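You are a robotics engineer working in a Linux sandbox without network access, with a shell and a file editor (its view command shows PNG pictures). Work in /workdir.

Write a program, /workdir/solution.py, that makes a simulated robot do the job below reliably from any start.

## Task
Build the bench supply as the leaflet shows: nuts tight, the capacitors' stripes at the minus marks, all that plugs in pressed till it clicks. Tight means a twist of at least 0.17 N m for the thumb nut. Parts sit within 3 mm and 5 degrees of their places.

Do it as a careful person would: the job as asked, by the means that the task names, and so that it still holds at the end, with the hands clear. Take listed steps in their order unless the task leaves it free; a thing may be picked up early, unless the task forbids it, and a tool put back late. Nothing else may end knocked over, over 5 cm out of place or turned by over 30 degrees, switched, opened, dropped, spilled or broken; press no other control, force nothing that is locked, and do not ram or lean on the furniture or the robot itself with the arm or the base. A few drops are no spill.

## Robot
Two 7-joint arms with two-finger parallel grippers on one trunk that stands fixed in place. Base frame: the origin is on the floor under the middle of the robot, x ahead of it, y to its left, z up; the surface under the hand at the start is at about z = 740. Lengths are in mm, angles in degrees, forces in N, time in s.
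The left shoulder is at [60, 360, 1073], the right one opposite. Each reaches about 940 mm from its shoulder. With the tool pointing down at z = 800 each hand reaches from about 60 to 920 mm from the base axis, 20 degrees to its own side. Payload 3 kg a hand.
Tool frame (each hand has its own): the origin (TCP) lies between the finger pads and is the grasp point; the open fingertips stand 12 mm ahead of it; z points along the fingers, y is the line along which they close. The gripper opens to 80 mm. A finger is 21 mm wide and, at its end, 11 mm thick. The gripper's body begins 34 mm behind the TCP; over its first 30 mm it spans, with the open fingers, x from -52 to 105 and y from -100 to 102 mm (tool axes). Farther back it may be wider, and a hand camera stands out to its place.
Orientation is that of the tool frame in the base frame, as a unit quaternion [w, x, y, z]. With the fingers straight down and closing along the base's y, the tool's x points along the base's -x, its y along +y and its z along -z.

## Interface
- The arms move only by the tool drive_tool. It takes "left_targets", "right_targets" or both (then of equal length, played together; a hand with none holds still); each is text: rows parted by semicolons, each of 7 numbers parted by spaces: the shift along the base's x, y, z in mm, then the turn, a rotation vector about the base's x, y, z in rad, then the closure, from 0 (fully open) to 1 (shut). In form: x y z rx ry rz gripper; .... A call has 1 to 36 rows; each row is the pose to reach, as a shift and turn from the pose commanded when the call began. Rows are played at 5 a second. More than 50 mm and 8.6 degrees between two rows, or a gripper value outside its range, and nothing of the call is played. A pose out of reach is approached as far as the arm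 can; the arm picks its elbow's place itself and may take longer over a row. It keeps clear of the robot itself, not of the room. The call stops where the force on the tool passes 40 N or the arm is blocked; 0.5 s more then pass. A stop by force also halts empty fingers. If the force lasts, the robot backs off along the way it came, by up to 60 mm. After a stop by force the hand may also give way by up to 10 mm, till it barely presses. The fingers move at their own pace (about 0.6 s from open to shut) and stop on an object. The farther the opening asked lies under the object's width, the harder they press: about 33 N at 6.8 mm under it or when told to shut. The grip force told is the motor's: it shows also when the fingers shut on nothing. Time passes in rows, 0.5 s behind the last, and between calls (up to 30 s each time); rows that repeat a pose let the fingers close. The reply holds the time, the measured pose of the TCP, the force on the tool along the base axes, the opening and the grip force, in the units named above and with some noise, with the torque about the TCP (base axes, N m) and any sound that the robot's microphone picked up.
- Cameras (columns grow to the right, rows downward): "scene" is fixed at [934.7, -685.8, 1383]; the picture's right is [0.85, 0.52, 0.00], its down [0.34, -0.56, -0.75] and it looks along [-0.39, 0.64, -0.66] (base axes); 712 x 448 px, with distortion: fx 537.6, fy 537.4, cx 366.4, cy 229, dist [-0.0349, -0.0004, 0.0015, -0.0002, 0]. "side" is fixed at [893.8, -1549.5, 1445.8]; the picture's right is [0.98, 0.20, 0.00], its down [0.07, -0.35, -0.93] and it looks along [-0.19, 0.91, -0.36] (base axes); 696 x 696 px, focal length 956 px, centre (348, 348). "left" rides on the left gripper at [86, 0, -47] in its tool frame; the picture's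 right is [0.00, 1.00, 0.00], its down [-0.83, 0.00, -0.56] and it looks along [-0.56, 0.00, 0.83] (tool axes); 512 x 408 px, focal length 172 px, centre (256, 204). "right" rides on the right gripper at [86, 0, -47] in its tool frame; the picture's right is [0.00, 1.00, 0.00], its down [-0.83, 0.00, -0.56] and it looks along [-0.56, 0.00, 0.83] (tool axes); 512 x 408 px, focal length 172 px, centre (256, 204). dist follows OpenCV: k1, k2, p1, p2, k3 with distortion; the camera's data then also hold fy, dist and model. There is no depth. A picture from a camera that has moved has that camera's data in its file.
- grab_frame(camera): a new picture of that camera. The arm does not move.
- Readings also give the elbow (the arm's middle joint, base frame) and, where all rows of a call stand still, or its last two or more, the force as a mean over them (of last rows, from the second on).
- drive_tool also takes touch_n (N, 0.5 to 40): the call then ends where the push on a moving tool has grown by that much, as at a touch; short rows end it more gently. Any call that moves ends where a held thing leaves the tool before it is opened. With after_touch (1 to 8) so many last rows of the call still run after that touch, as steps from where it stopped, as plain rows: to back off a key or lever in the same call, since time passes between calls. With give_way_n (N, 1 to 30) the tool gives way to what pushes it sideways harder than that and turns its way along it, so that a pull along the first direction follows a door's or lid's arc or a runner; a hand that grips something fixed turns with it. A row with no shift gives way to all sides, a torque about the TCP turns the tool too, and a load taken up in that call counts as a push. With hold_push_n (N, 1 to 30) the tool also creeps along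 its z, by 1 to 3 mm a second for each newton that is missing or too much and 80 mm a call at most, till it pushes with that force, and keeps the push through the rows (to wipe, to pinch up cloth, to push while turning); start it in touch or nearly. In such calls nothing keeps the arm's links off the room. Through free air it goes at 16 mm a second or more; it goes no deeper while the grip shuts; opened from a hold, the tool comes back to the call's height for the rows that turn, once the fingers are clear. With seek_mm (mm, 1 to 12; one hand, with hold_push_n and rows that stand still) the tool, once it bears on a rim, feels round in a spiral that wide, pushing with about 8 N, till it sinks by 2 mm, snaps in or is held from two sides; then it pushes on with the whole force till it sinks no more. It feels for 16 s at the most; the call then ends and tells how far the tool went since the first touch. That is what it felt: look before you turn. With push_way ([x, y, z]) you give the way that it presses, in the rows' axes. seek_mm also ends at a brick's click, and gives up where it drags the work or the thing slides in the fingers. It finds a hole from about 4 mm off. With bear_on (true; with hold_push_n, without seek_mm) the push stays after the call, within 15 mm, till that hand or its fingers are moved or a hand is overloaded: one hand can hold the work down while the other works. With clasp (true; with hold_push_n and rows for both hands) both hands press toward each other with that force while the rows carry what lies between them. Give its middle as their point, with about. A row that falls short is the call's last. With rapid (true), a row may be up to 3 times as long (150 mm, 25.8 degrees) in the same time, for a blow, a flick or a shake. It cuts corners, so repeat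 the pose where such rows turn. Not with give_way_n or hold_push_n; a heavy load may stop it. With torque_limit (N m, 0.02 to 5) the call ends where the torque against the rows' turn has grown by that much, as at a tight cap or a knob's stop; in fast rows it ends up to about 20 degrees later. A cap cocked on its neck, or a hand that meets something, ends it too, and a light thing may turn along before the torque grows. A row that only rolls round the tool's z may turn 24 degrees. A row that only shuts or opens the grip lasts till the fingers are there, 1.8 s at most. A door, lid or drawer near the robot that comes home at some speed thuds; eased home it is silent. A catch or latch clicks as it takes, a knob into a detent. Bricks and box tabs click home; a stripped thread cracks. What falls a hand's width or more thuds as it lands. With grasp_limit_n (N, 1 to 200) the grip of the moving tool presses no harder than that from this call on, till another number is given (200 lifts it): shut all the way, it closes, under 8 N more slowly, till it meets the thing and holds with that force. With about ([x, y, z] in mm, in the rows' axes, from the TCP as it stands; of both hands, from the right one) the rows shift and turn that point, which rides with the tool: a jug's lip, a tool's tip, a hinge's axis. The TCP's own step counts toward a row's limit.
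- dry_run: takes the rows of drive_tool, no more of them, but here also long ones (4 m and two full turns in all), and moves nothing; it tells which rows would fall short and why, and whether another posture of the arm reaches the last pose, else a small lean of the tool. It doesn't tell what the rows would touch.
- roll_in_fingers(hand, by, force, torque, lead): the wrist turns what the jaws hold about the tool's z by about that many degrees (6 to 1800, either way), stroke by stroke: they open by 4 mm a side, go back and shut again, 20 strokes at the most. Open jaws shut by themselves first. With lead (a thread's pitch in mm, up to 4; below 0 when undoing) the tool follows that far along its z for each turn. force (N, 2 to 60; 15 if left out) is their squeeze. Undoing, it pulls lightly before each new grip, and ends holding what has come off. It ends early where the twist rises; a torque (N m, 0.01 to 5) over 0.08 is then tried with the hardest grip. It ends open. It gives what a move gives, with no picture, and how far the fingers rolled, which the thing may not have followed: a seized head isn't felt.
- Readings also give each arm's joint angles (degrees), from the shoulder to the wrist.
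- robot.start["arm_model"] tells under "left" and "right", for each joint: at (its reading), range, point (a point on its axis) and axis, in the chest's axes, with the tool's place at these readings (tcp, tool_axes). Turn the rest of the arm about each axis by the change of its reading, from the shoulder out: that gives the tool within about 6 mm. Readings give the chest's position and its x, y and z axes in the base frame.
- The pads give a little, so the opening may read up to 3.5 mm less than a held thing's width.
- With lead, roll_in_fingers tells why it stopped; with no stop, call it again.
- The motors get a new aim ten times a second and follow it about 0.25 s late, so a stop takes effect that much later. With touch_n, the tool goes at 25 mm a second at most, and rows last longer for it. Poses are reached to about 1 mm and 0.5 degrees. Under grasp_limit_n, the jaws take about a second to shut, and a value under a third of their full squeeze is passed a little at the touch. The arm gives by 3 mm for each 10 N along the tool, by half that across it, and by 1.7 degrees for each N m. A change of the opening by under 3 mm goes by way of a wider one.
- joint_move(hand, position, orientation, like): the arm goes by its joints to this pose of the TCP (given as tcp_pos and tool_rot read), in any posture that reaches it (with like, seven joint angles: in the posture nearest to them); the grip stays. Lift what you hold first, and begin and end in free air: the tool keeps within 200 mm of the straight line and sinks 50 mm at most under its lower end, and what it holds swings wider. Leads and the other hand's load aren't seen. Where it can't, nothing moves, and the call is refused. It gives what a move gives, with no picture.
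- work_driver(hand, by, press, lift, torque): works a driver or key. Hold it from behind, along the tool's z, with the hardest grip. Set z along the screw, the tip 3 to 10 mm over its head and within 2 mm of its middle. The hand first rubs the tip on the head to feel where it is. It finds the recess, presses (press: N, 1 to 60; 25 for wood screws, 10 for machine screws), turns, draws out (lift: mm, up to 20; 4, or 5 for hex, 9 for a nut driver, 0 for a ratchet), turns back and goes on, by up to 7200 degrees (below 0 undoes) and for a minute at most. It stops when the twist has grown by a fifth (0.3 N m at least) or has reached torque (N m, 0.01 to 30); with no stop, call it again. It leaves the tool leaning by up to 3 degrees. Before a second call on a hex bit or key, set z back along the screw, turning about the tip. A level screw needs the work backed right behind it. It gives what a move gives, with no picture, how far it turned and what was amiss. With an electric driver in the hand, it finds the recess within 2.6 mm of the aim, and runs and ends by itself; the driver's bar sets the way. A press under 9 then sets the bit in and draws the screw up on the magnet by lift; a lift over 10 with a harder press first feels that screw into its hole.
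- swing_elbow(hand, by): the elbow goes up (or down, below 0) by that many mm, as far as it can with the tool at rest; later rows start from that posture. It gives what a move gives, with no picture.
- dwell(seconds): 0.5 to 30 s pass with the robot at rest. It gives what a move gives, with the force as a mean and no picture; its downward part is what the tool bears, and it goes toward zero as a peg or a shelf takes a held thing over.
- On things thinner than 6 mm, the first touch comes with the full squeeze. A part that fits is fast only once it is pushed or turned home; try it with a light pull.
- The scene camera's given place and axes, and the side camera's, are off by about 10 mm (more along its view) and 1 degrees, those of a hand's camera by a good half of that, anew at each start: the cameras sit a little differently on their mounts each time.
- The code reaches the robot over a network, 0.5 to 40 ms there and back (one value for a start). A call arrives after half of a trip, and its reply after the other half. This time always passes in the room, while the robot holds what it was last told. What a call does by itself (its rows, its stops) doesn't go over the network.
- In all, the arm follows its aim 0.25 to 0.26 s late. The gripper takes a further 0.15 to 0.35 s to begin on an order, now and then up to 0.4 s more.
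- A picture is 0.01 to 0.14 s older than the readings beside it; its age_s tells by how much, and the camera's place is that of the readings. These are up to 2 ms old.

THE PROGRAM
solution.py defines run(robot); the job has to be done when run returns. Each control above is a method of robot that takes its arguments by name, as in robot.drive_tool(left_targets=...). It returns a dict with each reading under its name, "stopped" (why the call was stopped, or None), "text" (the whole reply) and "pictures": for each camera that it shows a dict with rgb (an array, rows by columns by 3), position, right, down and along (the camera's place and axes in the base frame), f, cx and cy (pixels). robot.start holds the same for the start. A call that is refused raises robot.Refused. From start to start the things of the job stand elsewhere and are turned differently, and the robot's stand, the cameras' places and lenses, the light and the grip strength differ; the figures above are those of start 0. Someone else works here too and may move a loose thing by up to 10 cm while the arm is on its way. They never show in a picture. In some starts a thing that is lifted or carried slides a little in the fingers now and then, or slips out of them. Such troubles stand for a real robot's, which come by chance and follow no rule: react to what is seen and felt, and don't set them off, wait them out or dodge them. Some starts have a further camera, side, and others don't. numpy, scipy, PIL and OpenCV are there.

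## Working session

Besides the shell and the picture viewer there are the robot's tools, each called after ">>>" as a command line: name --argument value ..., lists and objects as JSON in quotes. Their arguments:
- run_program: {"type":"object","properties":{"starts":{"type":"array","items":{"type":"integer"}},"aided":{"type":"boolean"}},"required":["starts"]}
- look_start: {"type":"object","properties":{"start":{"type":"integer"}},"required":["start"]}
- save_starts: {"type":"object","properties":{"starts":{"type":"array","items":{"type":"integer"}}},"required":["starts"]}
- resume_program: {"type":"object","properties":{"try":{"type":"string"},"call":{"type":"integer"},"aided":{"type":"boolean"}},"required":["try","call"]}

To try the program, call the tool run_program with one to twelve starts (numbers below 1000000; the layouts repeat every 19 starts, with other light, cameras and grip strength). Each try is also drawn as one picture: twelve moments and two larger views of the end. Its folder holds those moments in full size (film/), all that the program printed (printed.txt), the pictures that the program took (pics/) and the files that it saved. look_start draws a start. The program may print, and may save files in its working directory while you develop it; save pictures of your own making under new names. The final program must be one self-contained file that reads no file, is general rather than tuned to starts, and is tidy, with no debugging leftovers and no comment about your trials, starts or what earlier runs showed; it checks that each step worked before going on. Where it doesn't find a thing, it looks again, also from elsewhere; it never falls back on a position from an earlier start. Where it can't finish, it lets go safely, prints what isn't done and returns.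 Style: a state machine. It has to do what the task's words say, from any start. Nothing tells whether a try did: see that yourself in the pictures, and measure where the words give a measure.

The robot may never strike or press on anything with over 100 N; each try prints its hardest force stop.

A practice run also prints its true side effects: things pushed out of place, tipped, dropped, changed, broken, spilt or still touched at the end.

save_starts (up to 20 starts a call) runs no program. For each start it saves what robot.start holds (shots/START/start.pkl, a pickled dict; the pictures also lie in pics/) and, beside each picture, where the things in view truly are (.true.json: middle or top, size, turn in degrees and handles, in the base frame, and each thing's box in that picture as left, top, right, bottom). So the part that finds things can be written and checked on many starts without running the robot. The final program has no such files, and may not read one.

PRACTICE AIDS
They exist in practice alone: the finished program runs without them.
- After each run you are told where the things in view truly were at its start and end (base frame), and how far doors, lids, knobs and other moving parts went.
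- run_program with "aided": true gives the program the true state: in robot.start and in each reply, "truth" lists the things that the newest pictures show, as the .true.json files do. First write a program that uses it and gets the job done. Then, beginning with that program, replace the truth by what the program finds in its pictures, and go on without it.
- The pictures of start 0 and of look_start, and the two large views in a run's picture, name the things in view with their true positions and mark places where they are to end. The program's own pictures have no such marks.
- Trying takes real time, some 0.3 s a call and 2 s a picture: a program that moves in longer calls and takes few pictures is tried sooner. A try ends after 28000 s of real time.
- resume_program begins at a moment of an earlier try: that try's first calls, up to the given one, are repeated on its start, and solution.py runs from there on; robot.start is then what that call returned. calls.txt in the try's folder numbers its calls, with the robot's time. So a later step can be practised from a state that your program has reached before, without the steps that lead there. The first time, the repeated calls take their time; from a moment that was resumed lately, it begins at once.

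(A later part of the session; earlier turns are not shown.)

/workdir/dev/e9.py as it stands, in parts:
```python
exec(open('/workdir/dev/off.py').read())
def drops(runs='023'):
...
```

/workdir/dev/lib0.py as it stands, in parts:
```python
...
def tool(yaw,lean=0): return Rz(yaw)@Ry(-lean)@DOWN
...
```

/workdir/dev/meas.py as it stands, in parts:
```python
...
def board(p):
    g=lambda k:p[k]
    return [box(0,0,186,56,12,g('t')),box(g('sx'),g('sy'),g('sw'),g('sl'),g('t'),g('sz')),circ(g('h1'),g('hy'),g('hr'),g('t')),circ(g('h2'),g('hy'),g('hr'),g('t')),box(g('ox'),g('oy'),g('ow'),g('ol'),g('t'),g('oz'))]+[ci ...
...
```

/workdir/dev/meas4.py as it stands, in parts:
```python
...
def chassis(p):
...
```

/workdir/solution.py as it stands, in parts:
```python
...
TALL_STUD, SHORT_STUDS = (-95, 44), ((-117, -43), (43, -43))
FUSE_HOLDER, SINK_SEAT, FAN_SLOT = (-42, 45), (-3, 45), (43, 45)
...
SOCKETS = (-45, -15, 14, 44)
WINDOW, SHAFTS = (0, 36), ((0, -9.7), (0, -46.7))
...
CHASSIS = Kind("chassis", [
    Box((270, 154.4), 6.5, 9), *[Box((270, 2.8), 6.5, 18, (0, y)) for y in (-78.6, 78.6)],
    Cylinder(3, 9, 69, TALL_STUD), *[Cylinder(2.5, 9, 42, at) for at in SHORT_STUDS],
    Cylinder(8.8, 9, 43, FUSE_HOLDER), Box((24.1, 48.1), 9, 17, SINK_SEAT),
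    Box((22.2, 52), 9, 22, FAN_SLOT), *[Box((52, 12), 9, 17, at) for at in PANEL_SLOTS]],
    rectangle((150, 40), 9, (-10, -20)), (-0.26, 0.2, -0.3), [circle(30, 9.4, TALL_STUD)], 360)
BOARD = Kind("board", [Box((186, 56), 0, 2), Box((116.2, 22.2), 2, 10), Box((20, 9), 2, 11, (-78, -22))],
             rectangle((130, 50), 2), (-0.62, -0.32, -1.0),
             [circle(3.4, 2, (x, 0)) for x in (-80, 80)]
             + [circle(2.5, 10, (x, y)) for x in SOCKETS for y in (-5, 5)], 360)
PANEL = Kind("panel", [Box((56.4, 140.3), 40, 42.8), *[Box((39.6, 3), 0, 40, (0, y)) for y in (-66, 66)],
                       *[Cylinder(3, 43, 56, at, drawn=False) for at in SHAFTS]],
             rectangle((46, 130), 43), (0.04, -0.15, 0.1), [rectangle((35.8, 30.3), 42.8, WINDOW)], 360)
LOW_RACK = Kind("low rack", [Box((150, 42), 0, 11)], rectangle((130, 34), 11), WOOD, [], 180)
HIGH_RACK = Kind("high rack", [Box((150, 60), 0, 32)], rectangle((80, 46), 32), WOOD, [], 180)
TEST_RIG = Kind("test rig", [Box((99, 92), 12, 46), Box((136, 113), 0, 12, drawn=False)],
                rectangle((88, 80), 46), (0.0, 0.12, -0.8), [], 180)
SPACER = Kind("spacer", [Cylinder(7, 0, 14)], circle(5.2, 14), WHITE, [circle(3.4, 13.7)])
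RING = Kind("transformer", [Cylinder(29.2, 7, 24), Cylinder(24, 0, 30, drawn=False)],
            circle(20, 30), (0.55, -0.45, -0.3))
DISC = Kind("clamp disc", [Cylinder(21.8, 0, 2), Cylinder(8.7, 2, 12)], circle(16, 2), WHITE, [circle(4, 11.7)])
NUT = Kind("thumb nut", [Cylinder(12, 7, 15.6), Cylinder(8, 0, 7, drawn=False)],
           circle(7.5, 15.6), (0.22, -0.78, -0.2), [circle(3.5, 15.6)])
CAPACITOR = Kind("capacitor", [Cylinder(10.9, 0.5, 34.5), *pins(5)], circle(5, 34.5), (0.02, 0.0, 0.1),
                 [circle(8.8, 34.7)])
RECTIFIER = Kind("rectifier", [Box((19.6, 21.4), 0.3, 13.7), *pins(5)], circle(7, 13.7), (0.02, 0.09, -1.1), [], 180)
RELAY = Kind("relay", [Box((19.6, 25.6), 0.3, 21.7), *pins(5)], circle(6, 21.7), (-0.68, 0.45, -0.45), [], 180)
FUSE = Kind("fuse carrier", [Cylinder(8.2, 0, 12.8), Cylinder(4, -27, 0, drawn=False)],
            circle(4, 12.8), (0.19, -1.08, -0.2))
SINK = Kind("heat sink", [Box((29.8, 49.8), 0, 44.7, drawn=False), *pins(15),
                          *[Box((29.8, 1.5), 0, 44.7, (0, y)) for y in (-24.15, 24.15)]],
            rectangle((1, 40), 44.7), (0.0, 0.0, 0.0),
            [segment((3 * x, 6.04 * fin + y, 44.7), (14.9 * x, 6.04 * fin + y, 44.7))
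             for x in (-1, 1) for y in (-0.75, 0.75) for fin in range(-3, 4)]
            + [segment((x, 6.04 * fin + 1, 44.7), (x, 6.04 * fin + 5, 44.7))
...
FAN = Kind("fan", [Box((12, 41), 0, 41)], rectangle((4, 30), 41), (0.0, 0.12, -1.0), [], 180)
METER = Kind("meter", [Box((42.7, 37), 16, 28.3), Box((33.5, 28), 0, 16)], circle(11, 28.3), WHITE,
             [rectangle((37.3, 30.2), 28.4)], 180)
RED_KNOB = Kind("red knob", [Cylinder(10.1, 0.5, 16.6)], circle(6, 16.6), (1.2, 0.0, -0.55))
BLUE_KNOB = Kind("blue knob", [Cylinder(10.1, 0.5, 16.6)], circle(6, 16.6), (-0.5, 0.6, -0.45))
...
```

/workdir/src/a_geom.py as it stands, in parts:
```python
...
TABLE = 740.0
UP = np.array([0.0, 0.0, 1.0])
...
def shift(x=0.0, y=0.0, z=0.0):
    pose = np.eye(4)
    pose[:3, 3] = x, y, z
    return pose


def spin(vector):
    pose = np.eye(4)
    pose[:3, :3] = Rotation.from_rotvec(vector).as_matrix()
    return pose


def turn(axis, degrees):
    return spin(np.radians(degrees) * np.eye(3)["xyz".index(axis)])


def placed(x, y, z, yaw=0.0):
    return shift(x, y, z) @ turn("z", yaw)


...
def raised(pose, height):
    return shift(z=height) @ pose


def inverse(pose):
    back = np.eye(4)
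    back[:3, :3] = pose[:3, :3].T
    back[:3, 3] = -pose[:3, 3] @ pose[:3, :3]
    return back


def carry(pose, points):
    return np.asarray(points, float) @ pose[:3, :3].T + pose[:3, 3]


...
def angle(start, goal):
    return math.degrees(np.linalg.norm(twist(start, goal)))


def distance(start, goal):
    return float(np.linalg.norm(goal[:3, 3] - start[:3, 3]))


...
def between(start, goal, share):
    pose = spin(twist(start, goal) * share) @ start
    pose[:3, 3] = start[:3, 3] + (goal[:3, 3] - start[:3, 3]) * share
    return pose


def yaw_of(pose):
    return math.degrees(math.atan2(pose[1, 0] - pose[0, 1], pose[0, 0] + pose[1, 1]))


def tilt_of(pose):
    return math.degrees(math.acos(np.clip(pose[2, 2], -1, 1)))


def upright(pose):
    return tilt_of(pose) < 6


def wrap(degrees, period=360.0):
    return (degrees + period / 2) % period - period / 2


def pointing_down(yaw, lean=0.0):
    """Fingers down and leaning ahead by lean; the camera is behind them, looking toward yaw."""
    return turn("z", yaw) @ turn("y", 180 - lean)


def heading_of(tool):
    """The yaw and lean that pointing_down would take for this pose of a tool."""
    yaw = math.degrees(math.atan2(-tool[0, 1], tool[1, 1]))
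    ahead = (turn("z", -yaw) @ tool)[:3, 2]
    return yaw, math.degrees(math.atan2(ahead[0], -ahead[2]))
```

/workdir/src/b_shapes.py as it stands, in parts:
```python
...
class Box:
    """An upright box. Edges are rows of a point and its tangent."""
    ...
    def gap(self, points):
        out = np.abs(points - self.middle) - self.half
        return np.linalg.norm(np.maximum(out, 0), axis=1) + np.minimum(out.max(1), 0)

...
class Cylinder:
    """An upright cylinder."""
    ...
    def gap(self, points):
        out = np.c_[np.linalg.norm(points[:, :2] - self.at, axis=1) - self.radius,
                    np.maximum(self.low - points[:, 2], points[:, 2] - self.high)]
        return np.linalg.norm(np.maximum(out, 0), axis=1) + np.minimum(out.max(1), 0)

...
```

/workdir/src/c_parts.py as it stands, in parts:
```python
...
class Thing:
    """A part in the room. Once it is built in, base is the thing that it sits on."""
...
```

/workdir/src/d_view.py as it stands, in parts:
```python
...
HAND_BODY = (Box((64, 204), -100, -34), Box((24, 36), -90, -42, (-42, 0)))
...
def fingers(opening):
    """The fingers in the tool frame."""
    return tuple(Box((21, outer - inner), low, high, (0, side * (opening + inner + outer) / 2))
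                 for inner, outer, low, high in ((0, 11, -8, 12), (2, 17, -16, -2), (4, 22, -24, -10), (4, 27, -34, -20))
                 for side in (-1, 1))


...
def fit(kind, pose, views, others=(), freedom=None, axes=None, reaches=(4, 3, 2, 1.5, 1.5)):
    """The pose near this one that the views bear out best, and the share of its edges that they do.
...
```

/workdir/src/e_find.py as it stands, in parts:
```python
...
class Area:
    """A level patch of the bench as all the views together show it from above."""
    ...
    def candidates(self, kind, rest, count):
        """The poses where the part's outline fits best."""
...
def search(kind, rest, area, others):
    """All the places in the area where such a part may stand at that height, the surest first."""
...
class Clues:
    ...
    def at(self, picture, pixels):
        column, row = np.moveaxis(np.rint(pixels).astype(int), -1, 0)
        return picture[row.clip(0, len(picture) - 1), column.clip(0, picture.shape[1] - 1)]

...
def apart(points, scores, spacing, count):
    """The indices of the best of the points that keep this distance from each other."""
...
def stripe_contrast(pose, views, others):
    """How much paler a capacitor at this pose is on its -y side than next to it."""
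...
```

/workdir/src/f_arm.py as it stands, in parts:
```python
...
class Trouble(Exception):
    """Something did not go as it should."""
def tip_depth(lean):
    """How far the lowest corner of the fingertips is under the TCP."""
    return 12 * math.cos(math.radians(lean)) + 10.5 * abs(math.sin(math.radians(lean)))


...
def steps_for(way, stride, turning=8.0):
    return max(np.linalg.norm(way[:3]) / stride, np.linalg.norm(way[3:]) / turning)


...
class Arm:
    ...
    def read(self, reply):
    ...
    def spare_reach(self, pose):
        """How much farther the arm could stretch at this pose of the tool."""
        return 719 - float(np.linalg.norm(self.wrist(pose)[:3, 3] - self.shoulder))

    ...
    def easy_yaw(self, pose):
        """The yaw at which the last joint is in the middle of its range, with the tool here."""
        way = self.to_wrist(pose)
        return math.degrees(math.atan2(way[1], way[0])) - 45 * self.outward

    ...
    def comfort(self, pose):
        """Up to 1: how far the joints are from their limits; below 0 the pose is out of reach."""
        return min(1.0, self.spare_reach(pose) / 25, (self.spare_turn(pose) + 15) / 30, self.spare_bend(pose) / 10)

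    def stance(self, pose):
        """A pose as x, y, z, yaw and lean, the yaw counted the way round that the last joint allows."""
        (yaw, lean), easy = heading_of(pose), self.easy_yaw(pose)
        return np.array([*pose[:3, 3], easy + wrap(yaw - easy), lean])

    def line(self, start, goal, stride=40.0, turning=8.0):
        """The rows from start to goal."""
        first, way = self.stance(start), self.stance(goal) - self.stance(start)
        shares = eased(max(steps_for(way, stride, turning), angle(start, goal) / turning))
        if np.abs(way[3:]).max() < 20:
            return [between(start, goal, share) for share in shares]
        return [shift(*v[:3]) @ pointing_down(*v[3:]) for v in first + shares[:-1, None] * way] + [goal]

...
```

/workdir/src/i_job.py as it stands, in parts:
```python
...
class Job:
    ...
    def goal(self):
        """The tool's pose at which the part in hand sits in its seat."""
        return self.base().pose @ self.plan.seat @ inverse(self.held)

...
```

View /workdir/runs/019_start9/film.png

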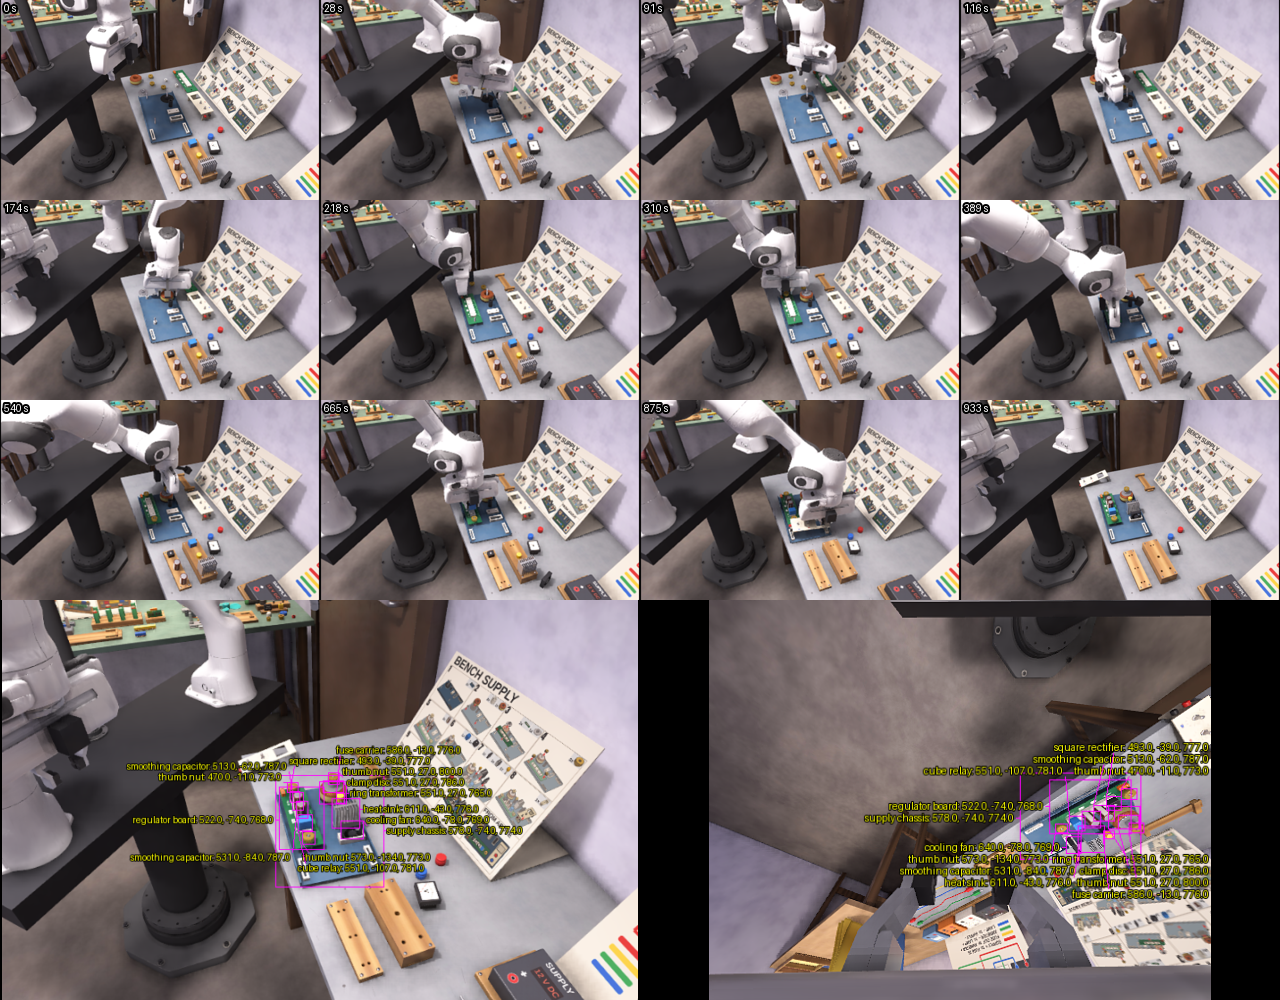

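```bash
cd /workdir && rm -rf dev/src_bak4 && cp -r src dev/src_bak4 && python3 - <<'EOF'
import re
def sub(f,a,b):
    s=open(f).read();assert s.count(a)==1,(f,a,s.count(a));open(f,'w').write(s.replace(a,b))
sub('src/a_geom.py','''def pointing_down(yaw, lean=0.0):
    """Fingers down and leaning ahead by lean; the camera is behind them, looking toward yaw."""
    return turn("z", yaw) @ turn("y", 180 - lean)


def heading_of(tool):
    """The yaw and lean that pointing_down would take for this pose of a tool."""
    yaw = math.degrees(math.atan2(-tool[0, 1], tool[1, 1]))
    ahead = (turn("z", -yaw) @ tool)[:3, 2]
    return yaw, math.degrees(math.atan2(ahead[0], -ahead[2]))
''','''def pointing_down(yaw, lean=0.0, bank=0.0):
    """Fingers down, leaning ahead by lean and aside by bank; the camera is behind them, facing yaw."""
    return turn("z", yaw) @ turn("x", bank) @ turn("y", 180 - lean)


def heading_of(tool):
    """The yaw, lean and bank that pointing_down would take for this pose of a tool."""
    return np.degrees([math.atan2(-tool[0, 1], tool[1, 1]), math.atan2(-tool[2, 0], -tool[2, 2]),
                       math.asin(np.clip(tool[2, 1], -1, 1))])


def drawn_back(tool, way):
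    """The tool's pose after it has gone up this far in the plane between its fingers."""
    up = UP - tool[2, 1] * tool[:3, 1]
    return shift(*way * up / np.linalg.norm(up)) @ tool
''')
sub('src/a_geom.py','''    return spin(np.radians(degrees) * np.eye(3)["xyz".index(axis)])
''','''    i, j = {"x": (1, 2), "y": (2, 0), "z": (0, 1)}[axis]
    pose, cos, sin = np.eye(4), math.cos(math.radians(degrees)), math.sin(math.radians(degrees))
    pose[i, i], pose[i, j], pose[j, i], pose[j, j] = cos, -sin, sin, cos
    return pose
''')
sub('src/f_arm.py','''        """A pose as x, y, z, yaw and lean, the yaw counted the way round that the last joint allows."""
        (yaw, lean), easy = heading_of(pose), self.easy_yaw(pose)
        return np.array([*pose[:3, 3], easy + wrap(yaw - easy), lean])
''','''        """A pose as x, y, z, yaw, lean and bank, the yaw counted the way round that the last joint allows."""
        (yaw, lean, bank), easy = heading_of(pose), self.easy_yaw(pose)
        return np.array([*pose[:3, 3], easy + wrap(yaw - easy), lean, bank])
''')
EOF
python3 - <<'EOF'
exec(open('/workdir/dev/off.py').read())
for a in [(10,20,5),(-170,-50,-15),(100,35,20)]:
    print(heading_of(pointing_down(*a)).round(2))
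for ax in 'xyz': print(np.abs(turn(ax,33)-spin(np.radians(33)*np.eye(3)['xyz'.index(ax)])).max())
EOF
grep -h "^judge check" runs/01[5-9]_*/log.txt | awk '{k=$3; print}' | sort | awk '$3!="capacitor" && $3!="relay" && $3!="rectifier" && $3!="fuse" && $3!="heat" && $3!="thumb"' | cut -c13- | column -c 200 | head -40; grep -h "^judge pick" runs/01[5-9]_*/log.txt | awk '{n[$3]++; if(!($3 in m)||$NF<m[$3])m[$3]=$NF; s[$3]+=$NF} END{for(k in n)print k,n[k],m[k],s[k]/n[k]}'
```

```text
[10. 20.  5.]
[-170.  -50.  -15.]
[100.  35.  20.]
0.0
0.0
0.0
heat 6 0.66 0.725
spacer 19 0.74 0.843684
fan 10 0.57 0.735
relay 7 0.34 0.495714
capacitor 14 0.38 0.585
board 9 0.64 0.738889
red 4 0.41 0.53
transformer 11 0.48 0.65
meter 9 0.75 0.872222
panel 7 0.60 0.684286
rectifier 10 0.23 0.401
thumb 32 0.00 0.658438
clamp 10 0.14 0.6
fuse 7 0.31 0.52
blue 4 0.00 0.3775bash: column: command not found
```

```bash
cd /workdir && cat dev/e6.py | head -40; cat dev/x22.py; ls dev | tr '\n' ' '
```

```text
exec(open('/workdir/dev/off.py').read())
NM={globals()[v[0]].name:k for k,v in TR.items()}
def events(run):
    "yield (state, kindname, plan dict, view name, grip xyz)"
    st=None;plan=None;grip=None
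    for l in open(f'runs/{run}/log.txt'):
        if l.startswith('>>'): st=l.split()[1]
        m=re.match(r'plan (.*) (STACK|SCREW|PLUG|CLIP|REST) (\w+) score.* tip (\S+) w (\S+) skew (\S+) lean (\S+) yaw.*\[(\S+) (\S+) (\S+) \| yaw (\S+)',l)
        if m: plan=dict(kind=m[1],fix=m[2],tip=float(m[4]),lean=float(m[7]),pose=placed(float(m[8]),float(m[9]),TABLE+float(m[10]),float(m[11])))
        m=re.search(r'grasp_limit_n.: 200} -> (\S+) (\S+) (\S+)',l)
        if m and st=='pick': grip=np.array([float(m[1]),float(m[2]),TABLE+float(m[3])])
        m=re.match(r'   look (\S+)',l)
        if m and plan: yield st,plan,m[1],grip
if __name__=='__main__':
  for run in sys.argv[1:]:
    o=[]
    for st,plan,name,grip in events(run):
        if plan['kind'] not in NM or st not in('pick','carry'): continue
        d=pickle.load(open(f'runs/{run}/{name}.pkl','rb'));T=[t for t in d['truth'] if t['name']==NM[plan['kind']]]
        if not T: continue
        t=min(T,key=lambda t:np.linalg.norm(t['centre']-d['tool'][:3,3]))
        if st=='pick': before=(np.array(t['centre'])-0,d['tool']);continue
        a=(before[0]-grip)@before[1][:3,:3];b=carry(inverse(d['tool']),t['centre'])
        o.append('%s%s t%d'%(plan['kind'][:4],(b-a).round(1),t['tilt']))
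    print(run,'; '.join(o))
# dataset of dropped parts (practice only) + touch test of the leaning hand
def run(robot):
    j=make_job(robot);b=j.bench;rng=np.random.default_rng(int(abs(robot.start['left_tcp_pos'][0]*10)))
    steps=leaflet_steps();order=[s for s in steps if s.kind not in(RING,BOARD,PANEL)]+[s for s in steps if s.kind in(RING,PANEL,BOARD)]
    b.things.append(Thing(BOARD,b.chassis.pose@shift(-37,-43,23),b.chassis));b.things.append(Thing(PANEL,b.chassis.pose@shift(101,0,9),b.chassis))
    b.things=[b.things[0]]+b.things[-2:]+b.things[1:-2]
    data=[]
    for i,st in enumerate(order):
        j.todo=[st];j.held=None
        if st.kind in(BOARD,PANEL): b.things=[t for t in b.things if not(t.kind is st.kind and t.base)]
        try:
            if j.choose() is not State.PICK: continue
            origin=j.plan.thing.pose.copy();j.pick();arm=j.arm;thing=j.plan.thing
            k=int(rng.integers(2,9));dr=arm.drive
            def cut(poses,*a,**kw):
                poses=poses[:k+2];return dr(poses,[1.0]*(len(poses)-2)+[closure_for(j.plan.grip.width+12)]*2)
            arm.drive=cut
            try: j.travel(raised(j.goal(),j.plan.step.entry+25))
            except Trouble: pass
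            del arm.drive
            arm.closure=closure_for(j.plan.grip.width+12);arm.drive([arm.pose]*2);arm.set_opening(80)
            lost=(arm.pose@j.held)[:3,3];j.held=None;b.things.remove(thing)
            rec=dict(kind=thing.kind.name,origin=origin,lost=lost,wide=[],close=[],things=[(t.kind.name,t.pose) for t in b.things if t.base is None],k=k)
            arm.glide(raised(arm.pose,30))
            for name,height in(('wide',130),('close',65)):
                target=np.r_[lost[:2],TABLE]
                if name=='close':
                    nm=[n for n,v in TR.items() if globals()[v[0]] is thing.kind]
                    T=[t for t in j.robot.truth if nm and t['name']==nm[0] and all(np.linalg.norm(np.array(t['centre'][:2])-p)>6 for p in [o.pose[:2,3] for o in b.all(thing.kind)]+[d['true']['centre'][:2] for d in data if d.get('true')])]
                    if T: rec['true']=t=min(T,key=lambda t:np.linalg.norm(t['centre']-lost));target=np.array(t['centre'])-5*UP
                    if target[2]<TABLE-20: break
                a,tools=viewpoints(b,j.arms,target,height);j.use(a);a.closure=0.0
                if tools and abs(a.stance(tools[0])[3]-a.stance(a.pose)[3])>abs(a.stance(tools[-1])[3]-a.stance(a.pose)[3]): tools=tools[::-1]
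                for tool in tools:
                    try: j.travel(tool)
                    except Trouble: log('!! view stopped')
                    rec[name].append(a.look().name)
            data.append(rec);pickle.dump(data,open('drops.pkl','wb'));log('DROP',thing.kind.name,k,'from',origin[:3,3].round(),'lost',lost.round(),rec.get('true'))
        except Trouble as e:
            log('!! skipped',st.kind.name,e);j.held=None;j.arm.set_opening(60);j.arm.glide(raised(j.arm.pose,50))
    j.travel(j.arm.home)
a.png b.png b_005_start10.pkl b_005_start4.pkl b_014_start0.pkl b_014_start2.pkl b_014_start5.pkl b_014_start8.pkl ba.py crop.py d1.py d2.py d3.py d4.py d5.py e10.py e11.py e3.py e4.py e5.py e6.py e7.py e8.py e9.py geo.py hook.py leaf.py lg.sh lg2.sh lib0.py m1.png m2.png meas.py meas2.py meas3.py meas4.py mk.py mock.py mont.py o1.py off.py s1.pkl src_bak1 src_bak2 src_bak3 src_bak4 tab.py trace.py tri.py x1.py x2.py x20.py x21.py x22.py x23.py x3.py x4.py x5.py x6.py xl.py 
```

```bash
cd /workdir && grep -h "left the tool" runs/*/log.txt | cut -c1-330 | head -20; for f in $(grep -l "left the tool" runs/*/log.txt); do awk -v f=$f '/^>> /{st=$2" "$3} /left the tool/{print f, st}' $f; done
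```

```text
   #95 t=194 drive l n=2 last=[0.0, 0.0, 30.0]  -> 504.8 227.0 67.9 F[0.4, -0.2, 0.4] M[-0.01, 0.0, -0.01] op 0.0 g 33 stopped in row 2 (left hand): the held thing left the tool; the commanded pose is now the measured one
   #80 t=147 drive l n=19 last=[120.7, -310.5, 58.8]  -> 484.5 180.7 108.4 F[0.7, -0.8, -0.4] M[0.04, 0.03, 0.01] op 0.0 g 33 stopped in row 7 (left hand): the held thing left the tool; the commanded pose is now the measured one
   #149 t=253 drive l n=12 last=[189.9, -73.1, 86.2]  -> 471.9 66.5 112.2 F[0.4, 0.1, -0.9] M[0.0, 0.04, 0.02] op 0.1 g 29 stopped in row 9 (left hand): the held thing left the tool; the commanded pose is now the measured one
   #280 t=485 drive l n=13 last=[114.6, -190.8, 58.4]  -> 509.2 31.7 107.6 F[1.0, -1.7, -0.7] M[0.11, 0.1, 0.06] op 0.1 g 32 stopped in row 7 (left hand): the held thing left the tool; the commanded pose is now the measured one
   #421 t=771 drive r n=15 last=[-169.8, 212.5, 28.2]  -> 616.7 -13.3 128.6 F[0.6, -0.6, -1.9] M[-0.01, 0.05, -0.01] op 0.0 g 28 heard: thud / stopped in row 15 (right hand): the held thing left the tool; the commanded pose is now the measured one
   #184 t=357 drive r n=14 last=[53.2, -248.0, 58.5]  -> 553.7 58.1 109.3 F[-0.1, -2.5, 1.3] M[0.14, 0.02, 0.0] op 0.0 g 28 stopped in row 7 (right hand): the held thing left the tool; the commanded pose is now the measured one
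   #438 t=852 drive r n=11 last=[-131.1, 4.3, 69.6]  -> 741.0 -126.4 121.0 F[-1.2, -0.1, 0.4] M[0.04, -0.14, -0.02] op 0.0 g 24 stopped in row 8 (right hand): the held thing left the tool; the commanded pose is now the measured one
   #501 t=980 drive r n=17 last=[-317.1, 218.4, -10.3]  -> 485.1 -0.9 108.9 F[-2.0, 2.0, 1.0] M[-0.1, -0.13, 0.09] op 0.2 g 22 heard: pop, pop / stopped in row 11 (right hand): the held thing left the tool; the commanded pose is now the measured one
   #13 t=82 drive l n=10 last=[128.4, 9.9, 85.8]  -> 487.1 30.5 95.3 F[0.4, 0.8, -1.5] M[-0.07, 0.04, 0.0] op 0.1 g 33 stopped in row 8 (left hand): the held thing left the tool; the commanded pose is now the measured one
runs/013_start1/log.txt 
runs/016_start1/log.txt carry spacer
runs/016_start1/log.txt carry transformer
runs/016_start1/log.txt carry thumb
runs/016_start4/log.txt carry fuse
runs/019_start11/log.txt carry thumb
runs/019_start14/log.txt carry meter
runs/019_start6/log.txt give_up red
runs/023_start1/log.txt pick clamp
```

```bash
cd /workdir && cat > src/g_bench.py <<'EOF'


# ---------------------------------------------------------------- the bench

# What there is to find: the kind, how many, and how high above the bench they stand.
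STOCK = ((BOARD, 1, 12), (PANEL, 1, 0), (RING, 1, 0), (DISC, 1, 0), (SINK, 1, 32), (RELAY, 1, 32),
         (FUSE, 1, 32), (CAPACITOR, 2, 11), (RECTIFIER, 1, 11), (METER, 1, 0), (NUT, 3, 0), (SPACER, 2, 0),
         (FAN, 1, 0), (RED_KNOB, 1, 0), (BLUE_KNOB, 1, 0), (HIGH_RACK, 1, 0), (LOW_RACK, 1, 0), (TEST_RIG, 1, 0))
FURNITURE = (HIGH_RACK, LOW_RACK, TEST_RIG)
# The turns about x after which a part is the same again.
FLIPS = {SPACER: (0, 180), RING: (0, 180), FAN: (0, 90, 180, 270)}
SURE = 0.5

# The rest of the hand in the tool frame: its middle, the camera and the wrist.
HAND_BULK = (Box((30, 60), -40, -29.5), Box((40, 50), -90, -34, (52, 0)), Box((16, 50), -90, -43, (80, 0)),
             Box((17, 50), -90, -55, (96.5, 0)), Box((110, 110), -260, -100))
WRIST = Cylinder(62, -60, 132)
HAND_CORNERS, HAND_SKIN = (np.vstack([solid.skin(spacing) for solid in HAND_BODY + HAND_BULK]) for spacing in (500, 12))
CELL = 4.0
CELLS = np.stack(np.meshgrid(np.arange(0, 1400, CELL), np.arange(-900, 900, CELL), indexing="ij"), -1)


def cells_of(points):
    return tuple(np.rint((points[:, :2] - CELLS[0, 0]) / CELL).astype(int).clip(0, np.array(CELLS.shape[:2]) - 1).T)


def find_chassis(views):
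    """The pose of the chassis, from single views that need not be exact."""
    for view in views:
        area = Area([view], shift(550, 0, TABLE), (400, 600), 4.0)
        fits = [fit(CHASSIS, pose, [view], freedom=(20, 20, 20, 3, 3, 20)) for pose in area.candidates(CHASSIS, 0, 3)]
        pose, share = max(fits, key=lambda entry: entry[1])
        if share > 0.6:
            return placed(*pose[:2, 3], TABLE, yaw_of(pose))
    raise Trouble("the chassis is not to be seen")


def levelled(kind, pose):
    """The pose without a tilt that is too slight to be real."""
    if kind.span * math.radians(tilt_of(pose)) > 1.8:
        return pose
    x, y, z = carry(pose, kind.middle)
    if abs(z - kind.middle[2] - TABLE) < 2.5:
        z = TABLE + kind.middle[2]
    return placed(x, y, z, yaw_of(pose)) @ shift(*-kind.middle)


class Bench:
    """What is known of the things on the bench."""

    def __init__(self, chassis):
        self.chassis, self.things, self.leaflet = chassis, [chassis], None
        self.last_seen, self.holes, self.outline = {}, [], None

    def all(self, kind):
        return [thing for thing in self.things if thing.kind is kind]

    def loose(self, kind):
        return [thing for thing in self.all(kind) if thing.base is None]

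    def others(self, thing):
        return [other for other in self.things if other is not thing]

    def missing(self):
        return [kind for kind, count, _ in STOCK if kind not in FURNITURE and len(self.all(kind)) < count]

    def seat(self, step):
        return self.all(step.base)[0].pose @ step.seat

    def move(self, thing, pose):
        """Notes a new pose of the thing, and of all that is built on it."""
        for rider in self.things:
            if rider.base is thing:
                self.move(rider, pose @ inverse(thing.pose) @ rider.pose)
        thing.pose = pose

    def lose(self, thing):
        self.things.remove(thing)
        self.last_seen[thing.kind] = thing.pose

    def take_stock(self, views):
        """Searches the views for all the parts. The bench is taken to reach as far as they stand."""
        areas = [Area(views, self.chassis.pose @ shift(60, 50), (470, 230), step) for step in (1.3, 2.6)]
        for kind, count, rest in STOCK:
            for pose, sureness in search(kind, rest, areas[kind.radius > 50], self.things):
                if len(self.all(kind)) < count and all(distance(pose, thing.pose) > 12 for thing in self.all(kind)):
                    if sureness > (0.25 if kind in FURNITURE else SURE):
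                        self.things.append(Thing(kind, pose))
                    else:
                        self.last_seen.setdefault(kind, pose)
        self.things += [Thing(STAND, raised(board.pose, -12)) for board in self.all(BOARD)]
        self.outline = cv2.convexHull(self.obstacles()[:, :2].astype(np.float32))
        for thing in self.things[1:]:
            if not self.orient(thing, views):
                self.lose(thing)

    def found(self, kind, pose, views):
        """Notes a missing part at this pose; returns it, or None if the views do not tell its turn."""
        before = self.last_seen.get(kind, np.eye(4))
        poses = [pose @ shift(*kind.middle) @ turn("x", flip) @ shift(*-kind.middle) for flip in FLIPS.get(kind, (0,))]
        pose = min(poses, key=lambda pose: tilt_of(pose) - 20 * abs(pose[:3, 1] @ before[:3, 1]))
        thing = Thing(kind, levelled(kind, pose))
        if not self.orient(thing, views):
            return None
        self.things.append(thing)
        return thing

    def orient(self, thing, views):
        """Settles the turn that the outline leaves open, if the views tell it. Parts in a rack lie along it."""
        kind, others = thing.kind, self.others(thing)
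        racks = [rack for rack in others if rack.kind in FURNITURE and upright(thing.pose) and not kind.stands
                 and abs(rack.gap(thing.pose[None, :3, 3])[0]) < 2.5]
        if racks:
            along = yaw_of(racks[0].pose)
            if kind.period == 0 or abs(wrap(along - yaw_of(thing.pose), 180)) < 6:
                thing.pose = placed(*thing.pose[:2, 3], racks[0].skin()[:, 2].max(), along)
        if kind is CAPACITOR:
            poses = [thing.pose if racks else turned_by_pins(thing, views, others)]
            poses.append(poses[0] @ turn("z", 180))
            contrasts = [stripe_contrast(pose, views, others) for pose in poses]
            thing.pose = poses[np.argmax(contrasts)]
            if np.ptp(contrasts) < 0.15:
                return False
        elif kind is METER:
            thing.pose = turned_by_dial(thing, views, others)
        elif kind.period == 180 and abs(wrap(yaw_of(thing.pose) - yaw_of(self.chassis.pose))) > 90:
            thing.pose = thing.pose @ turn("z", 180)
        if racks and all(distance(thing.pose, hole.pose) > 5 for hole in self.holes):
            self.holes.append(Thing(kind, thing.pose))
        return True

    def obstacles(self, without=None):
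        return np.vstack([thing.skin() for thing in self.others(without)])

    def before_leaflet(self, points):
        return ((points - self.leaflet[1]) @ self.leaflet[0]).min() if self.leaflet else math.inf

    def room(self, arm, tool, opening, obstacles, most):
        """How far the hand stays from the obstacles, the bench and the leaflet at this pose.

        What is lower than the fingertips does not count for the fingers.
        """
        corners = carry(tool, HAND_CORNERS)
        tips = carry(tool, [(x, y, 12) for x in (-10.5, 10.5) for y in (-opening / 2 - 11, opening / 2 + 11)])
        gaps = [most if tips[:, 2].min() > TABLE + 1 else -most, corners[:, 2].min() - TABLE - 4,
                self.before_leaflet(np.vstack([corners, tips]))]
        wrist = arm.wrist(tool)
        for solids, pose, lowest, span in ((fingers(opening), tool, tips[:, 2].min() - 1, 90),
                                           (HAND_BODY + HAND_BULK, tool, corners[:, 2].min() - most, 230),
                                           ((WRIST,), wrist, wrist[2, 3] - 100 - most, 170)):
            points = obstacles[obstacles[:, 2] > lowest]
            points = carry(inverse(pose), points[(np.abs(points[:, :2] - pose[:2, 3]) < span).all(1)])
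            gaps += [solid.gap(points).min() for solid in solids if len(points) and min(gaps) > -3]
        return float(min(gaps))

    def skyline(self, without):
        """For each of the CELLS, how high the things near it reach."""
        heights, points = np.full(CELLS.shape[:2], TABLE), self.obstacles(without)
        if self.leaflet:
            normal, point = self.leaflet
            heights = (point[2] - (CELLS - point[:2]) @ normal[:2] / normal[2]).clip(TABLE, TABLE + 300)
        np.maximum.at(heights, cells_of(points), points[:, 2])
        return cv2.dilate(heights, cv2.getStructuringElement(cv2.MORPH_ELLIPSE, (7, 7)))

    def route(self, arm, goal, thing=None, held=None):
        """The rows that take the hand over all that is on its way. With a thing in it, it goes low and slowly."""
        stride, margin = (25, 10) if thing else (40, 22)
        body = np.vstack([HAND_SKIN, *[finger.skin(8.0) for finger in fingers(round(arm.opening))]]
                         + ([carry(held, thing.kind.skin)] if thing else []))
        spare = min(arm.spare_reach(arm.pose), arm.spare_reach(goal), 15)
        rows = [arm.within_reach(row, spare) for row in [arm.pose] + arm.line(arm.pose, goal, stride)]
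        skyline, needs = self.skyline(thing), []
        for row in rows:
            points = np.vstack([carry(row, body), carry(arm.wrist(row), WRIST.skin(30.0))])
            needs.append(row[2, 3] + margin + (skyline[cells_of(points)] - points[:, 2]).max())
        needs = np.r_[arm.pose[2, 3], maximum_filter1d(needs, 3), goal[2, 3]]
        heights = np.minimum(np.maximum.accumulate(needs), np.maximum.accumulate(needs[::-1])[::-1])
        marks = [arm.pose, *[raised(row, z - row[2, 3]) for row, z in zip(rows, heights[1:])], goal]
        return [between(start, end, share) for start, end in zip(marks, marks[1:])
                for share in np.linspace(0, 1, math.ceil(distance(start, end) / (1.2 * stride) + 0.001) + 1)[1:]]

    def places(self, spacing):
        """A grid of points on the bench, and how far inside its outline each is."""
        grid = carry(self.chassis.pose, [(x, y, 0) for x in range(-600, 700, spacing) for y in range(-240, 400, spacing)])
        return grid, np.array([cv2.pointPolygonTest(self.outline, point[:2].tolist(), True) for point in grid])

    def free_spots(self, without):
        """The places on the bench that have the most room around them."""
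        grid, inside = self.places(12)
        gaps = np.minimum(KDTree(self.obstacles(without)[:, :2]).query(grid[:, :2])[0], 1.5 * inside + 20)
        gaps = np.minimum(gaps, [self.before_leaflet(point) - 30 for point in grid])
        return grid[apart(grid, gaps, 80, 3)]

    def hiding_places(self, kind):
        """Where to look for a missing part: where it was last, then farther and farther from there."""
        first = np.r_[carry(self.last_seen.get(kind, self.chassis.pose), kind.middle)[:2], TABLE]
        grid, inside = self.places(120)
        away = np.linalg.norm(grid - first, axis=1)
        return [first] + [grid[i] for i in np.argsort(away) if inside[i] > -45 and away[i] > 50]
EOF
cat > src/h_plan.py <<'EOF'


# ---------------------------------------------------------------- the leaflet's steps

class Fixing(Enum):
    REST = "stands loose on the bench"
    RACK = "stands in its rack"
    STACK = "slides into its place"
    SCREW = "is screwed down a stud"
    PLUG = "is pressed in till it clicks"
    CLIP = "is set in its window and pushed home"


@dataclass(eq=False)
class Step:
    """A part's seat on its base, how far above the seat it begins to enter, and what holds it there."""
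    number: int
    kind: Kind
    base: Kind
    seat: np.ndarray
    entry: float
    fixing: Fixing

    @property
    def any_turn(self):
        return self.kind.period == 0 and self.kind is not CAPACITOR

    @property
    def detour(self):
        return self.fixing in (Fixing.REST, Fixing.RACK)


def leaflet_steps():
    return [
        *[Step(2, SPACER, CHASSIS, shift(*at, 9), 33, Fixing.STACK) for at in SHORT_STUDS],
        Step(2, RING, CHASSIS, shift(*TALL_STUD, 10), 59, Fixing.STACK),
        Step(3, BOARD, CHASSIS, shift(-37, -43, 23), 19, Fixing.STACK),
        Step(3, DISC, CHASSIS, shift(*TALL_STUD, 40), 29, Fixing.STACK),
        *[Step(4, NUT, CHASSIS, shift(*at, 25), 17, Fixing.SCREW) for at in SHORT_STUDS],
        Step(4, NUT, CHASSIS, shift(*TALL_STUD, 52), 17, Fixing.SCREW),
        *[Step(5, CAPACITOR, BOARD, shift(x, 0, 10), 7, Fixing.PLUG) for x in SOCKETS[1:3]],
        Step(6, RELAY, BOARD, shift(SOCKETS[3], 0, 10), 7, Fixing.PLUG),
        Step(6, RECTIFIER, BOARD, shift(SOCKETS[0], 0, 10), 7, Fixing.PLUG),
        Step(7, FUSE, CHASSIS, shift(*FUSE_HOLDER, 43), 27, Fixing.PLUG),
        Step(7, SINK, CHASSIS, shift(*SINK_SEAT, 17), 7, Fixing.PLUG),
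        Step(7, FAN, CHASSIS, shift(*FAN_SLOT, 9), 13, Fixing.STACK),
        Step(8, PANEL, CHASSIS, shift(101, 0, 9), 8, Fixing.PLUG),
        Step(9, METER, PANEL, shift(*WINDOW, 27), 16, Fixing.CLIP),
        Step(10, RED_KNOB, PANEL, shift(*SHAFTS[0], 46), 10, Fixing.PLUG),
        Step(10, BLUE_KNOB, PANEL, shift(*SHAFTS[1], 46), 10, Fixing.PLUG),
    ]


# ---------------------------------------------------------------- taking hold

@dataclass
class Grasp:
    """The tool's pose on a part that it holds, the part's width there, and what speaks against it.

    With a skew the hand comes at that angle to the part, which turns as the fingers shut.
    """
    pose: np.ndarray
    width: float
    cost: float
    skew: float = 0.0

    @property
    def approach(self):
        return placed(*self.pose[:3, 3], self.skew) @ shift(*-self.pose[:3, 3]) @ self.pose

    @property
    def span(self):
        return self.width + 41 * abs(math.sin(math.radians(self.skew)))


ROUND, ACROSS, ALONG = range(0, 360, 10), (0, 180), (90, -90)
STEEP, FLAT = (0, -10, 10, -17, 17, -24, 24, -31, -38, -45), (-38, -45, -52, -59)


def from_above(tip, width, yaws=ROUND, at=(0, 0), leans=STEEP, cost=0.0, skew=0.0):
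    """Grasps of a standing part, with the fingertips reaching down to the height tip."""
    return [Grasp(shift(*at, tip + tip_depth(lean)) @ pointing_down(yaw, lean), width, cost + 0.006 * abs(lean), skew)
            for lean in leans for yaw in yaws]


KNOB_GRASPS = from_above(3, 20.2) + from_above(8, 20.2, cost=0.1)
GRASPS = {
    SPACER: from_above(3, 14) + from_above(7, 14, cost=0.15),
    RING: from_above(19.5, 58.4, leans=(0,)),
    DISC: from_above(5, 17.4),
    BOARD: from_above(3.5, 20, ALONG, (-78, -25), (0, 10, -10)),
    NUT: from_above(9.5, 24),
    CAPACITOR: from_above(15, 21.8) + from_above(24, 21.8, cost=0.1),
    RELAY: from_above(5, 25.6, ACROSS),
    RECTIFIER: from_above(3, 21.4, ACROSS),
    SINK: from_above(24, 49.8, ACROSS),
    FUSE: from_above(2.5, 16.4),
    FAN: from_above(24, 12, ALONG) + from_above(24, 41, ACROSS) + from_above(29, 41, ACROSS, leans=FLAT, cost=0.05)
    + [grasp for yaw in ALONG for skew in (0, -12, 12, -24, 24)
       for grasp in from_above(27, 12, (yaw,), (0, yaw / 10), FLAT, 0.1, skew)],
    PANEL: from_above(36, 56.4, ALONG, (0, -10)) + from_above(45, 43, ACROSS, (0, -28.2), cost=0.05)
    + from_above(34, 19, ACROSS, (0, 60.6), cost=0.5),
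    METER: [grasp for tip, cost in ((18.5, 0), (22, 0.15)) for width, yaws in ((42.7, ALONG), (37, ACROSS))
            for grasp in from_above(tip, width, yaws, cost=cost)],
    RED_KNOB: KNOB_GRASPS,
    BLUE_KNOB: KNOB_GRASPS,
}
BENCH_LEANS = (0, -15, 15, -30, 25, -39, 31, -46, 36, -53)


def hand_depth(lean):
    """How high the TCP has to stay above the bench at this lean."""
    return max(tip_depth(lean) + 1.5, 8 - carry(pointing_down(0, lean), HAND_CORNERS)[:, 2].min())


def upright_grid(xs, zs):
    return np.array([(x, 0, z) for x in xs for z in zs])


def tumbled_grasps(kind, pose):
    """Grasps across the body of a part that is not upright; turning the hand about its y then rights the part."""
    body, full_bite = kind.solids[0], min(2 + 0.25 * kind.span, 10)
    fall = math.degrees(math.atan2(pose[2, 1], pose[2, 0]))
    for yaw, length, width in body.sections(fall):
        x, y, z = (pose @ turn("z", yaw))[2, :3]
        if abs(y) > 0.37 or width > 66:
            continue
        tilt, skin = math.degrees(math.atan2(x, z)), carry(turn("z", -yaw), kind.skin)
        face = upright_grid(np.linspace(-length / 2, length / 2, 1 + int(length / 4)), np.linspace(body.low, body.high, 12))
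        places = upright_grid(np.arange(-length / 2 - 20, length / 2 + 20, 1.5), np.arange(body.low - 20, body.high + 20, 1.5))

        def spare_height(tilt, lean):
            up = turn("y", tilt)[:3, 2]
            return places @ up - (skin @ up).min() - hand_depth(lean)

        for pick_lean in BENCH_LEANS:
            lean = wrap(pick_lean - tilt)
            end_lean, axes = np.clip(lean, -46, 31), pointing_down(0, lean)[:3, :3]
            across, _, deep = np.moveaxis((face @ axes)[None] - (places @ axes)[:, None], -1, 0)
            bite = np.min([10.5 - np.abs(across), 12 - deep, deep + 8], axis=0).max(1).clip(None, full_bite)
            spare = spare_height(tilt, pick_lean), spare_height(end_lean - lean, end_lean)
            worth = bite + 0.3 * spare[1].clip(None, 0) + 0.05 * np.minimum(*spare).clip(0, 6)
            worth[(spare[0] < 0) | (bite < 3) | (places @ axes[:, 2] > (skin @ axes[:, 2]).min() + 26)] = -np.inf
            best = worth.argmax()
            if worth[best] > 0:
                yield Grasp(turn("z", yaw) @ shift(*places[best]) @ pointing_down(0, lean), width,
                            0.003 * abs(pick_lean) + 0.5 * abs(y) + 0.5 * (1 - bite[best] / full_bite))


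def grasps_for(kind, pose):
    return (GRASPS[kind] if tilt_of(pose) < 25 else []) + ([] if upright(pose) else list(tumbled_grasps(kind, pose)))


def tipped(kind, pose, axis):
    """The pose on the bench that a part tips into about this axis when it is let go; in doubt, the worse one."""
    points, angles = carry(pose, kind.skin), np.radians(np.arange(-120, 121, 3))
    middle = points.mean(0)
    ups = np.outer(np.cos(angles), UP) + np.outer(np.sin(angles), np.cross(UP, axis))
    heights, ends = ((middle - points) @ ups.T).max(0), []
    for i in (38, 42):
        while 0 < i < 80 and heights[i] > heights[i - 1:i + 2].min():
            i += heights[i - 1:i + 2].argmin() - 1
        ends.append(shift(*middle[:2], TABLE + heights[i]) @ spin(angles[i] * axis) @ shift(*-middle) @ pose)
    return levelled(kind, max(ends, key=tilt_of))


# ---------------------------------------------------------------- planning

DETOUR_COST = 0.25


@dataclass
class Hold:
    """A pose of the hand on a part: how comfortable it is, up to 1, and how wide the fingers can open."""
    stance: np.ndarray
    ease: float
    opening: float


@dataclass
class Plan:
    """One way to carry a part to the seat of a step."""
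    score: float
    step: Step
    arm: Arm
    thing: Thing
    grasp: Grasp
    pick: Hold
    end: Hold
    failures: int = 0

    @property
    def approach(self):
        return self.thing.pose @ self.grasp.approach


def best_first(entries):
    """Yields plans, the best first. An entry is a score and a plan, or the most to hope for and more entries."""
    queue, order = [], itertools.count()
    while True:
        for score, entry in entries:
            heapq.heappush(queue, (-score, next(order), entry))
        if not queue:
            return
        entries = heapq.heappop(queue)[2]
        if isinstance(entries, Plan):
            yield entries
            entries = ()


class Planner:
    """Finds ways to bring one thing to the seat of a step, or to a place from which that is easier."""

    def __init__(self, bench, arms, thing, step):
        self.bench, self.arms, self.thing, self.kind, self.step = bench, arms, thing, thing.kind, step
        self.obstacles, self.holds = bench.obstacles(thing), {}

    def hold(self, arm, tool, width):
        """The hand at this pose round something so wide; None if it is out of reach or would touch anything."""
        key = arm.side, width, tuple(tool.round(2).ravel())
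        if key not in self.holds:
            reach, options = arm.comfort(tool), []
            for play in (6, 4, 2.5) if reach > 0 else ():
                room = self.bench.room(arm, tool, width + 2 * play, self.obstacles, 10.0)
                if room > 1:
                    options.append((min(reach, (room - 1) / 7) - 0.04 * (6 - play), width + 2 * play))
                if not -3 < room < 8:
                    break
            self.holds[key] = Hold(arm.stance(tool), *max(options)) if options else None
        return self.holds[key]

    def entries(self, pose, ends):
        """Entries for best_first, from the thing at this pose. ends gives groups of steps, and their cost, for a grasp."""
        for grasp, arm in itertools.product(grasps_for(self.kind, pose), self.arms):
            cost = grasp.cost + 0.03 * (arm is not self.arms[0])
            yield 1 - cost, self.take(arm, grasp, pose, cost, ends)

    def take(self, arm, grasp, pose, cost, ends):
        pick = self.hold(arm, pose @ grasp.approach, grasp.span)
        for more, steps in ends(grasp) if pick else ():
            yield pick.ease - cost - more, self.bring(arm, grasp, pick, cost + more, steps)

    def bring(self, arm, grasp, pick, cost, steps):
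        for step in steps:
            end = self.hold(arm, self.bench.seat(step) @ grasp.pose, grasp.width)
            if end:
                effort = steps_for(pick.stance - arm.stance(arm.pose), 40) + steps_for(end.stance - pick.stance, 40)
                score = min(pick.ease, end.ease) + 0.1 * (pick.ease + end.ease - 2) - cost - 0.002 * effort
                yield score, Plan(score, step, arm, self.thing, grasp, pick, end)

    def in_seat(self, grasp):
        """The step with each turn that the part may have. Only parts with pins go in with the hand lying flat."""
        lean, step = heading_of(grasp.pose)[1], self.step
        if -60 < lean < 45 and (upright(self.thing.pose) or abs(lean) < 25 or not self.kind.stands):
            yaws = range(0, 360, 20) if step.any_turn else (0,)
            yield 0, (replace(step, seat=step.seat @ turn("z", yaw)) for yaw in yaws)

    def aside(self, grasp):
        """The steps that put the part into a hole of its rack, or on a free spot as upright as may be."""
        kind, own_lean = self.kind, heading_of(grasp.pose)[1]
        pins = -kind.skin[:, 2].min()
        rise = max(tip_depth(own_lean) + 2 - grasp.pose[2, 3], 0)
        if -60 < own_lean < 45 and rise < pins - 4:
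            yaws = range(0, 360, 20) if self.step.any_turn else (0, 180)
            yield 0.003 * abs(own_lean), self.detours(self.free_holes, yaws, shift(z=rise), Fixing.RACK, pins - rise)
        for lean in {own_lean, *(() if abs(own_lean) < 25 or upright(self.thing.pose) else BENCH_LEANS)}:
            if -60 < lean < 40:
                pose = pointing_down(0, lean) @ inverse(grasp.pose)
                height = max(-carry(pose, kind.skin)[:, 2].min(), hand_depth(lean))
                pose = shift(*-carry(pose, kind.middle)[:2], height) @ pose
                after = raised(tipped(kind, pose, np.array([0, 1, 0])), -TABLE)
                fall = carry(pose, kind.middle)[2] - carry(after, kind.middle)[2]
                cost = 0.003 * abs(lean) + 0.03 * abs(fall) + tilt_of(after) / 60
                yield cost, self.detours(self.free_spots, range(0, 360, 30), pose, Fixing.REST, 0)

    def detours(self, places, yaws, pose, fixing, entry):
        back = inverse(self.bench.chassis.pose)
        for place, yaw in itertools.product(places, yaws):
            yield Step(self.step.number, self.kind, CHASSIS, back @ place @ turn("z", yaw) @ pose, entry, fixing)

    @cached_property
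    def free_spots(self):
        return [shift(*spot) for spot in self.bench.free_spots(self.thing)]

    @cached_property
    def free_holes(self):
        return [hole.pose for hole in self.bench.holes if hole.kind is self.kind
                and all(distance(hole.pose, thing.pose) > 8 for thing in self.bench.others(self.thing))]

    def direct(self):
        return self.entries(self.thing.pose, self.in_seat)

    def roundabout(self):
        """Plans that first put the thing aside, the best first, judged also by how it can go on from there."""
        def onward(grasp):
            yield from self.in_seat(grasp)
            yield from ((cost + DETOUR_COST, steps) for cost, steps in self.aside(grasp) if not upright(after))

        found = {}
        for plan in itertools.islice(best_first(self.entries(self.thing.pose, self.aside)), 300):
            pose = self.bench.seat(plan.step)
            after = pose if plan.step.fixing is Fixing.RACK else tipped(self.kind, pose, (pose @ plan.grasp.pose)[:3, 1])
            key = round(tilt_of(after) / 30), round(plan.end.stance[3] / 60), plan.arm.side
            if key not in found and len(found) < 10:
                thing = Thing(self.kind, after)
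                following = next(best_first(self.entries(after, onward)), None)
                score = min(plan.score + tilt_of(after) / 60, following.score if following else -5)
                found[key] = replace(plan, score=score + 0.05 * plan.score - DETOUR_COST)
        return sorted(found.values(), key=lambda plan: -plan.score)

    def put_down(self, arm, grasp):
        """The best plan to put aside the thing that is in the hand, or None."""
        pick = Hold(arm.stance(arm.pose), 1, arm.opening)
        return next(best_first((1 - cost, self.bring(arm, grasp, pick, cost, steps))
                               for cost, steps in self.aside(grasp)), None)

    def fingertips(self):
        """An arm and its pose with the shut fingertips on top of the thing, or None."""
        top = max(self.kind.solids, key=lambda solid: solid.high)
        for lean, arm in itertools.product((0, -17, -31), self.arms):
            tools = [self.thing.pose @ grasp.pose for grasp in from_above(top.high, 0, at=top.at, leans=(lean,))]
            tools = [tool for tool in tools if self.hold(arm, tool, 0) and self.hold(arm, tool, 0).ease > 0.5]
            if tools:
                return arm, min(tools, key=lambda tool: angle(tool, arm.pose))
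        return None


def viewpoints(bench, arm, target, height):
    """The poses from which this hand can look at the target from about this height, in the order of their yaws."""
    obstacles, tools = bench.obstacles(), []
    for yaw in range(0, 360, 20):
        options = (shift(*target + rise * UP) @ pointing_down(yaw, lean) @ shift(-30, 0, -height)
                   for rise in (0, 25, 50) for lean in (0, -20, 20, -35))
        tools += itertools.islice((tool for tool in options if arm.comfort(tool) > 0.5
                                   and bench.room(arm, tool, 80.0, obstacles, 15.0) > 14), 1)
    return sorted(tools, key=lambda tool: arm.stance(tool)[3])
EOF
```

```text
(no output)
```

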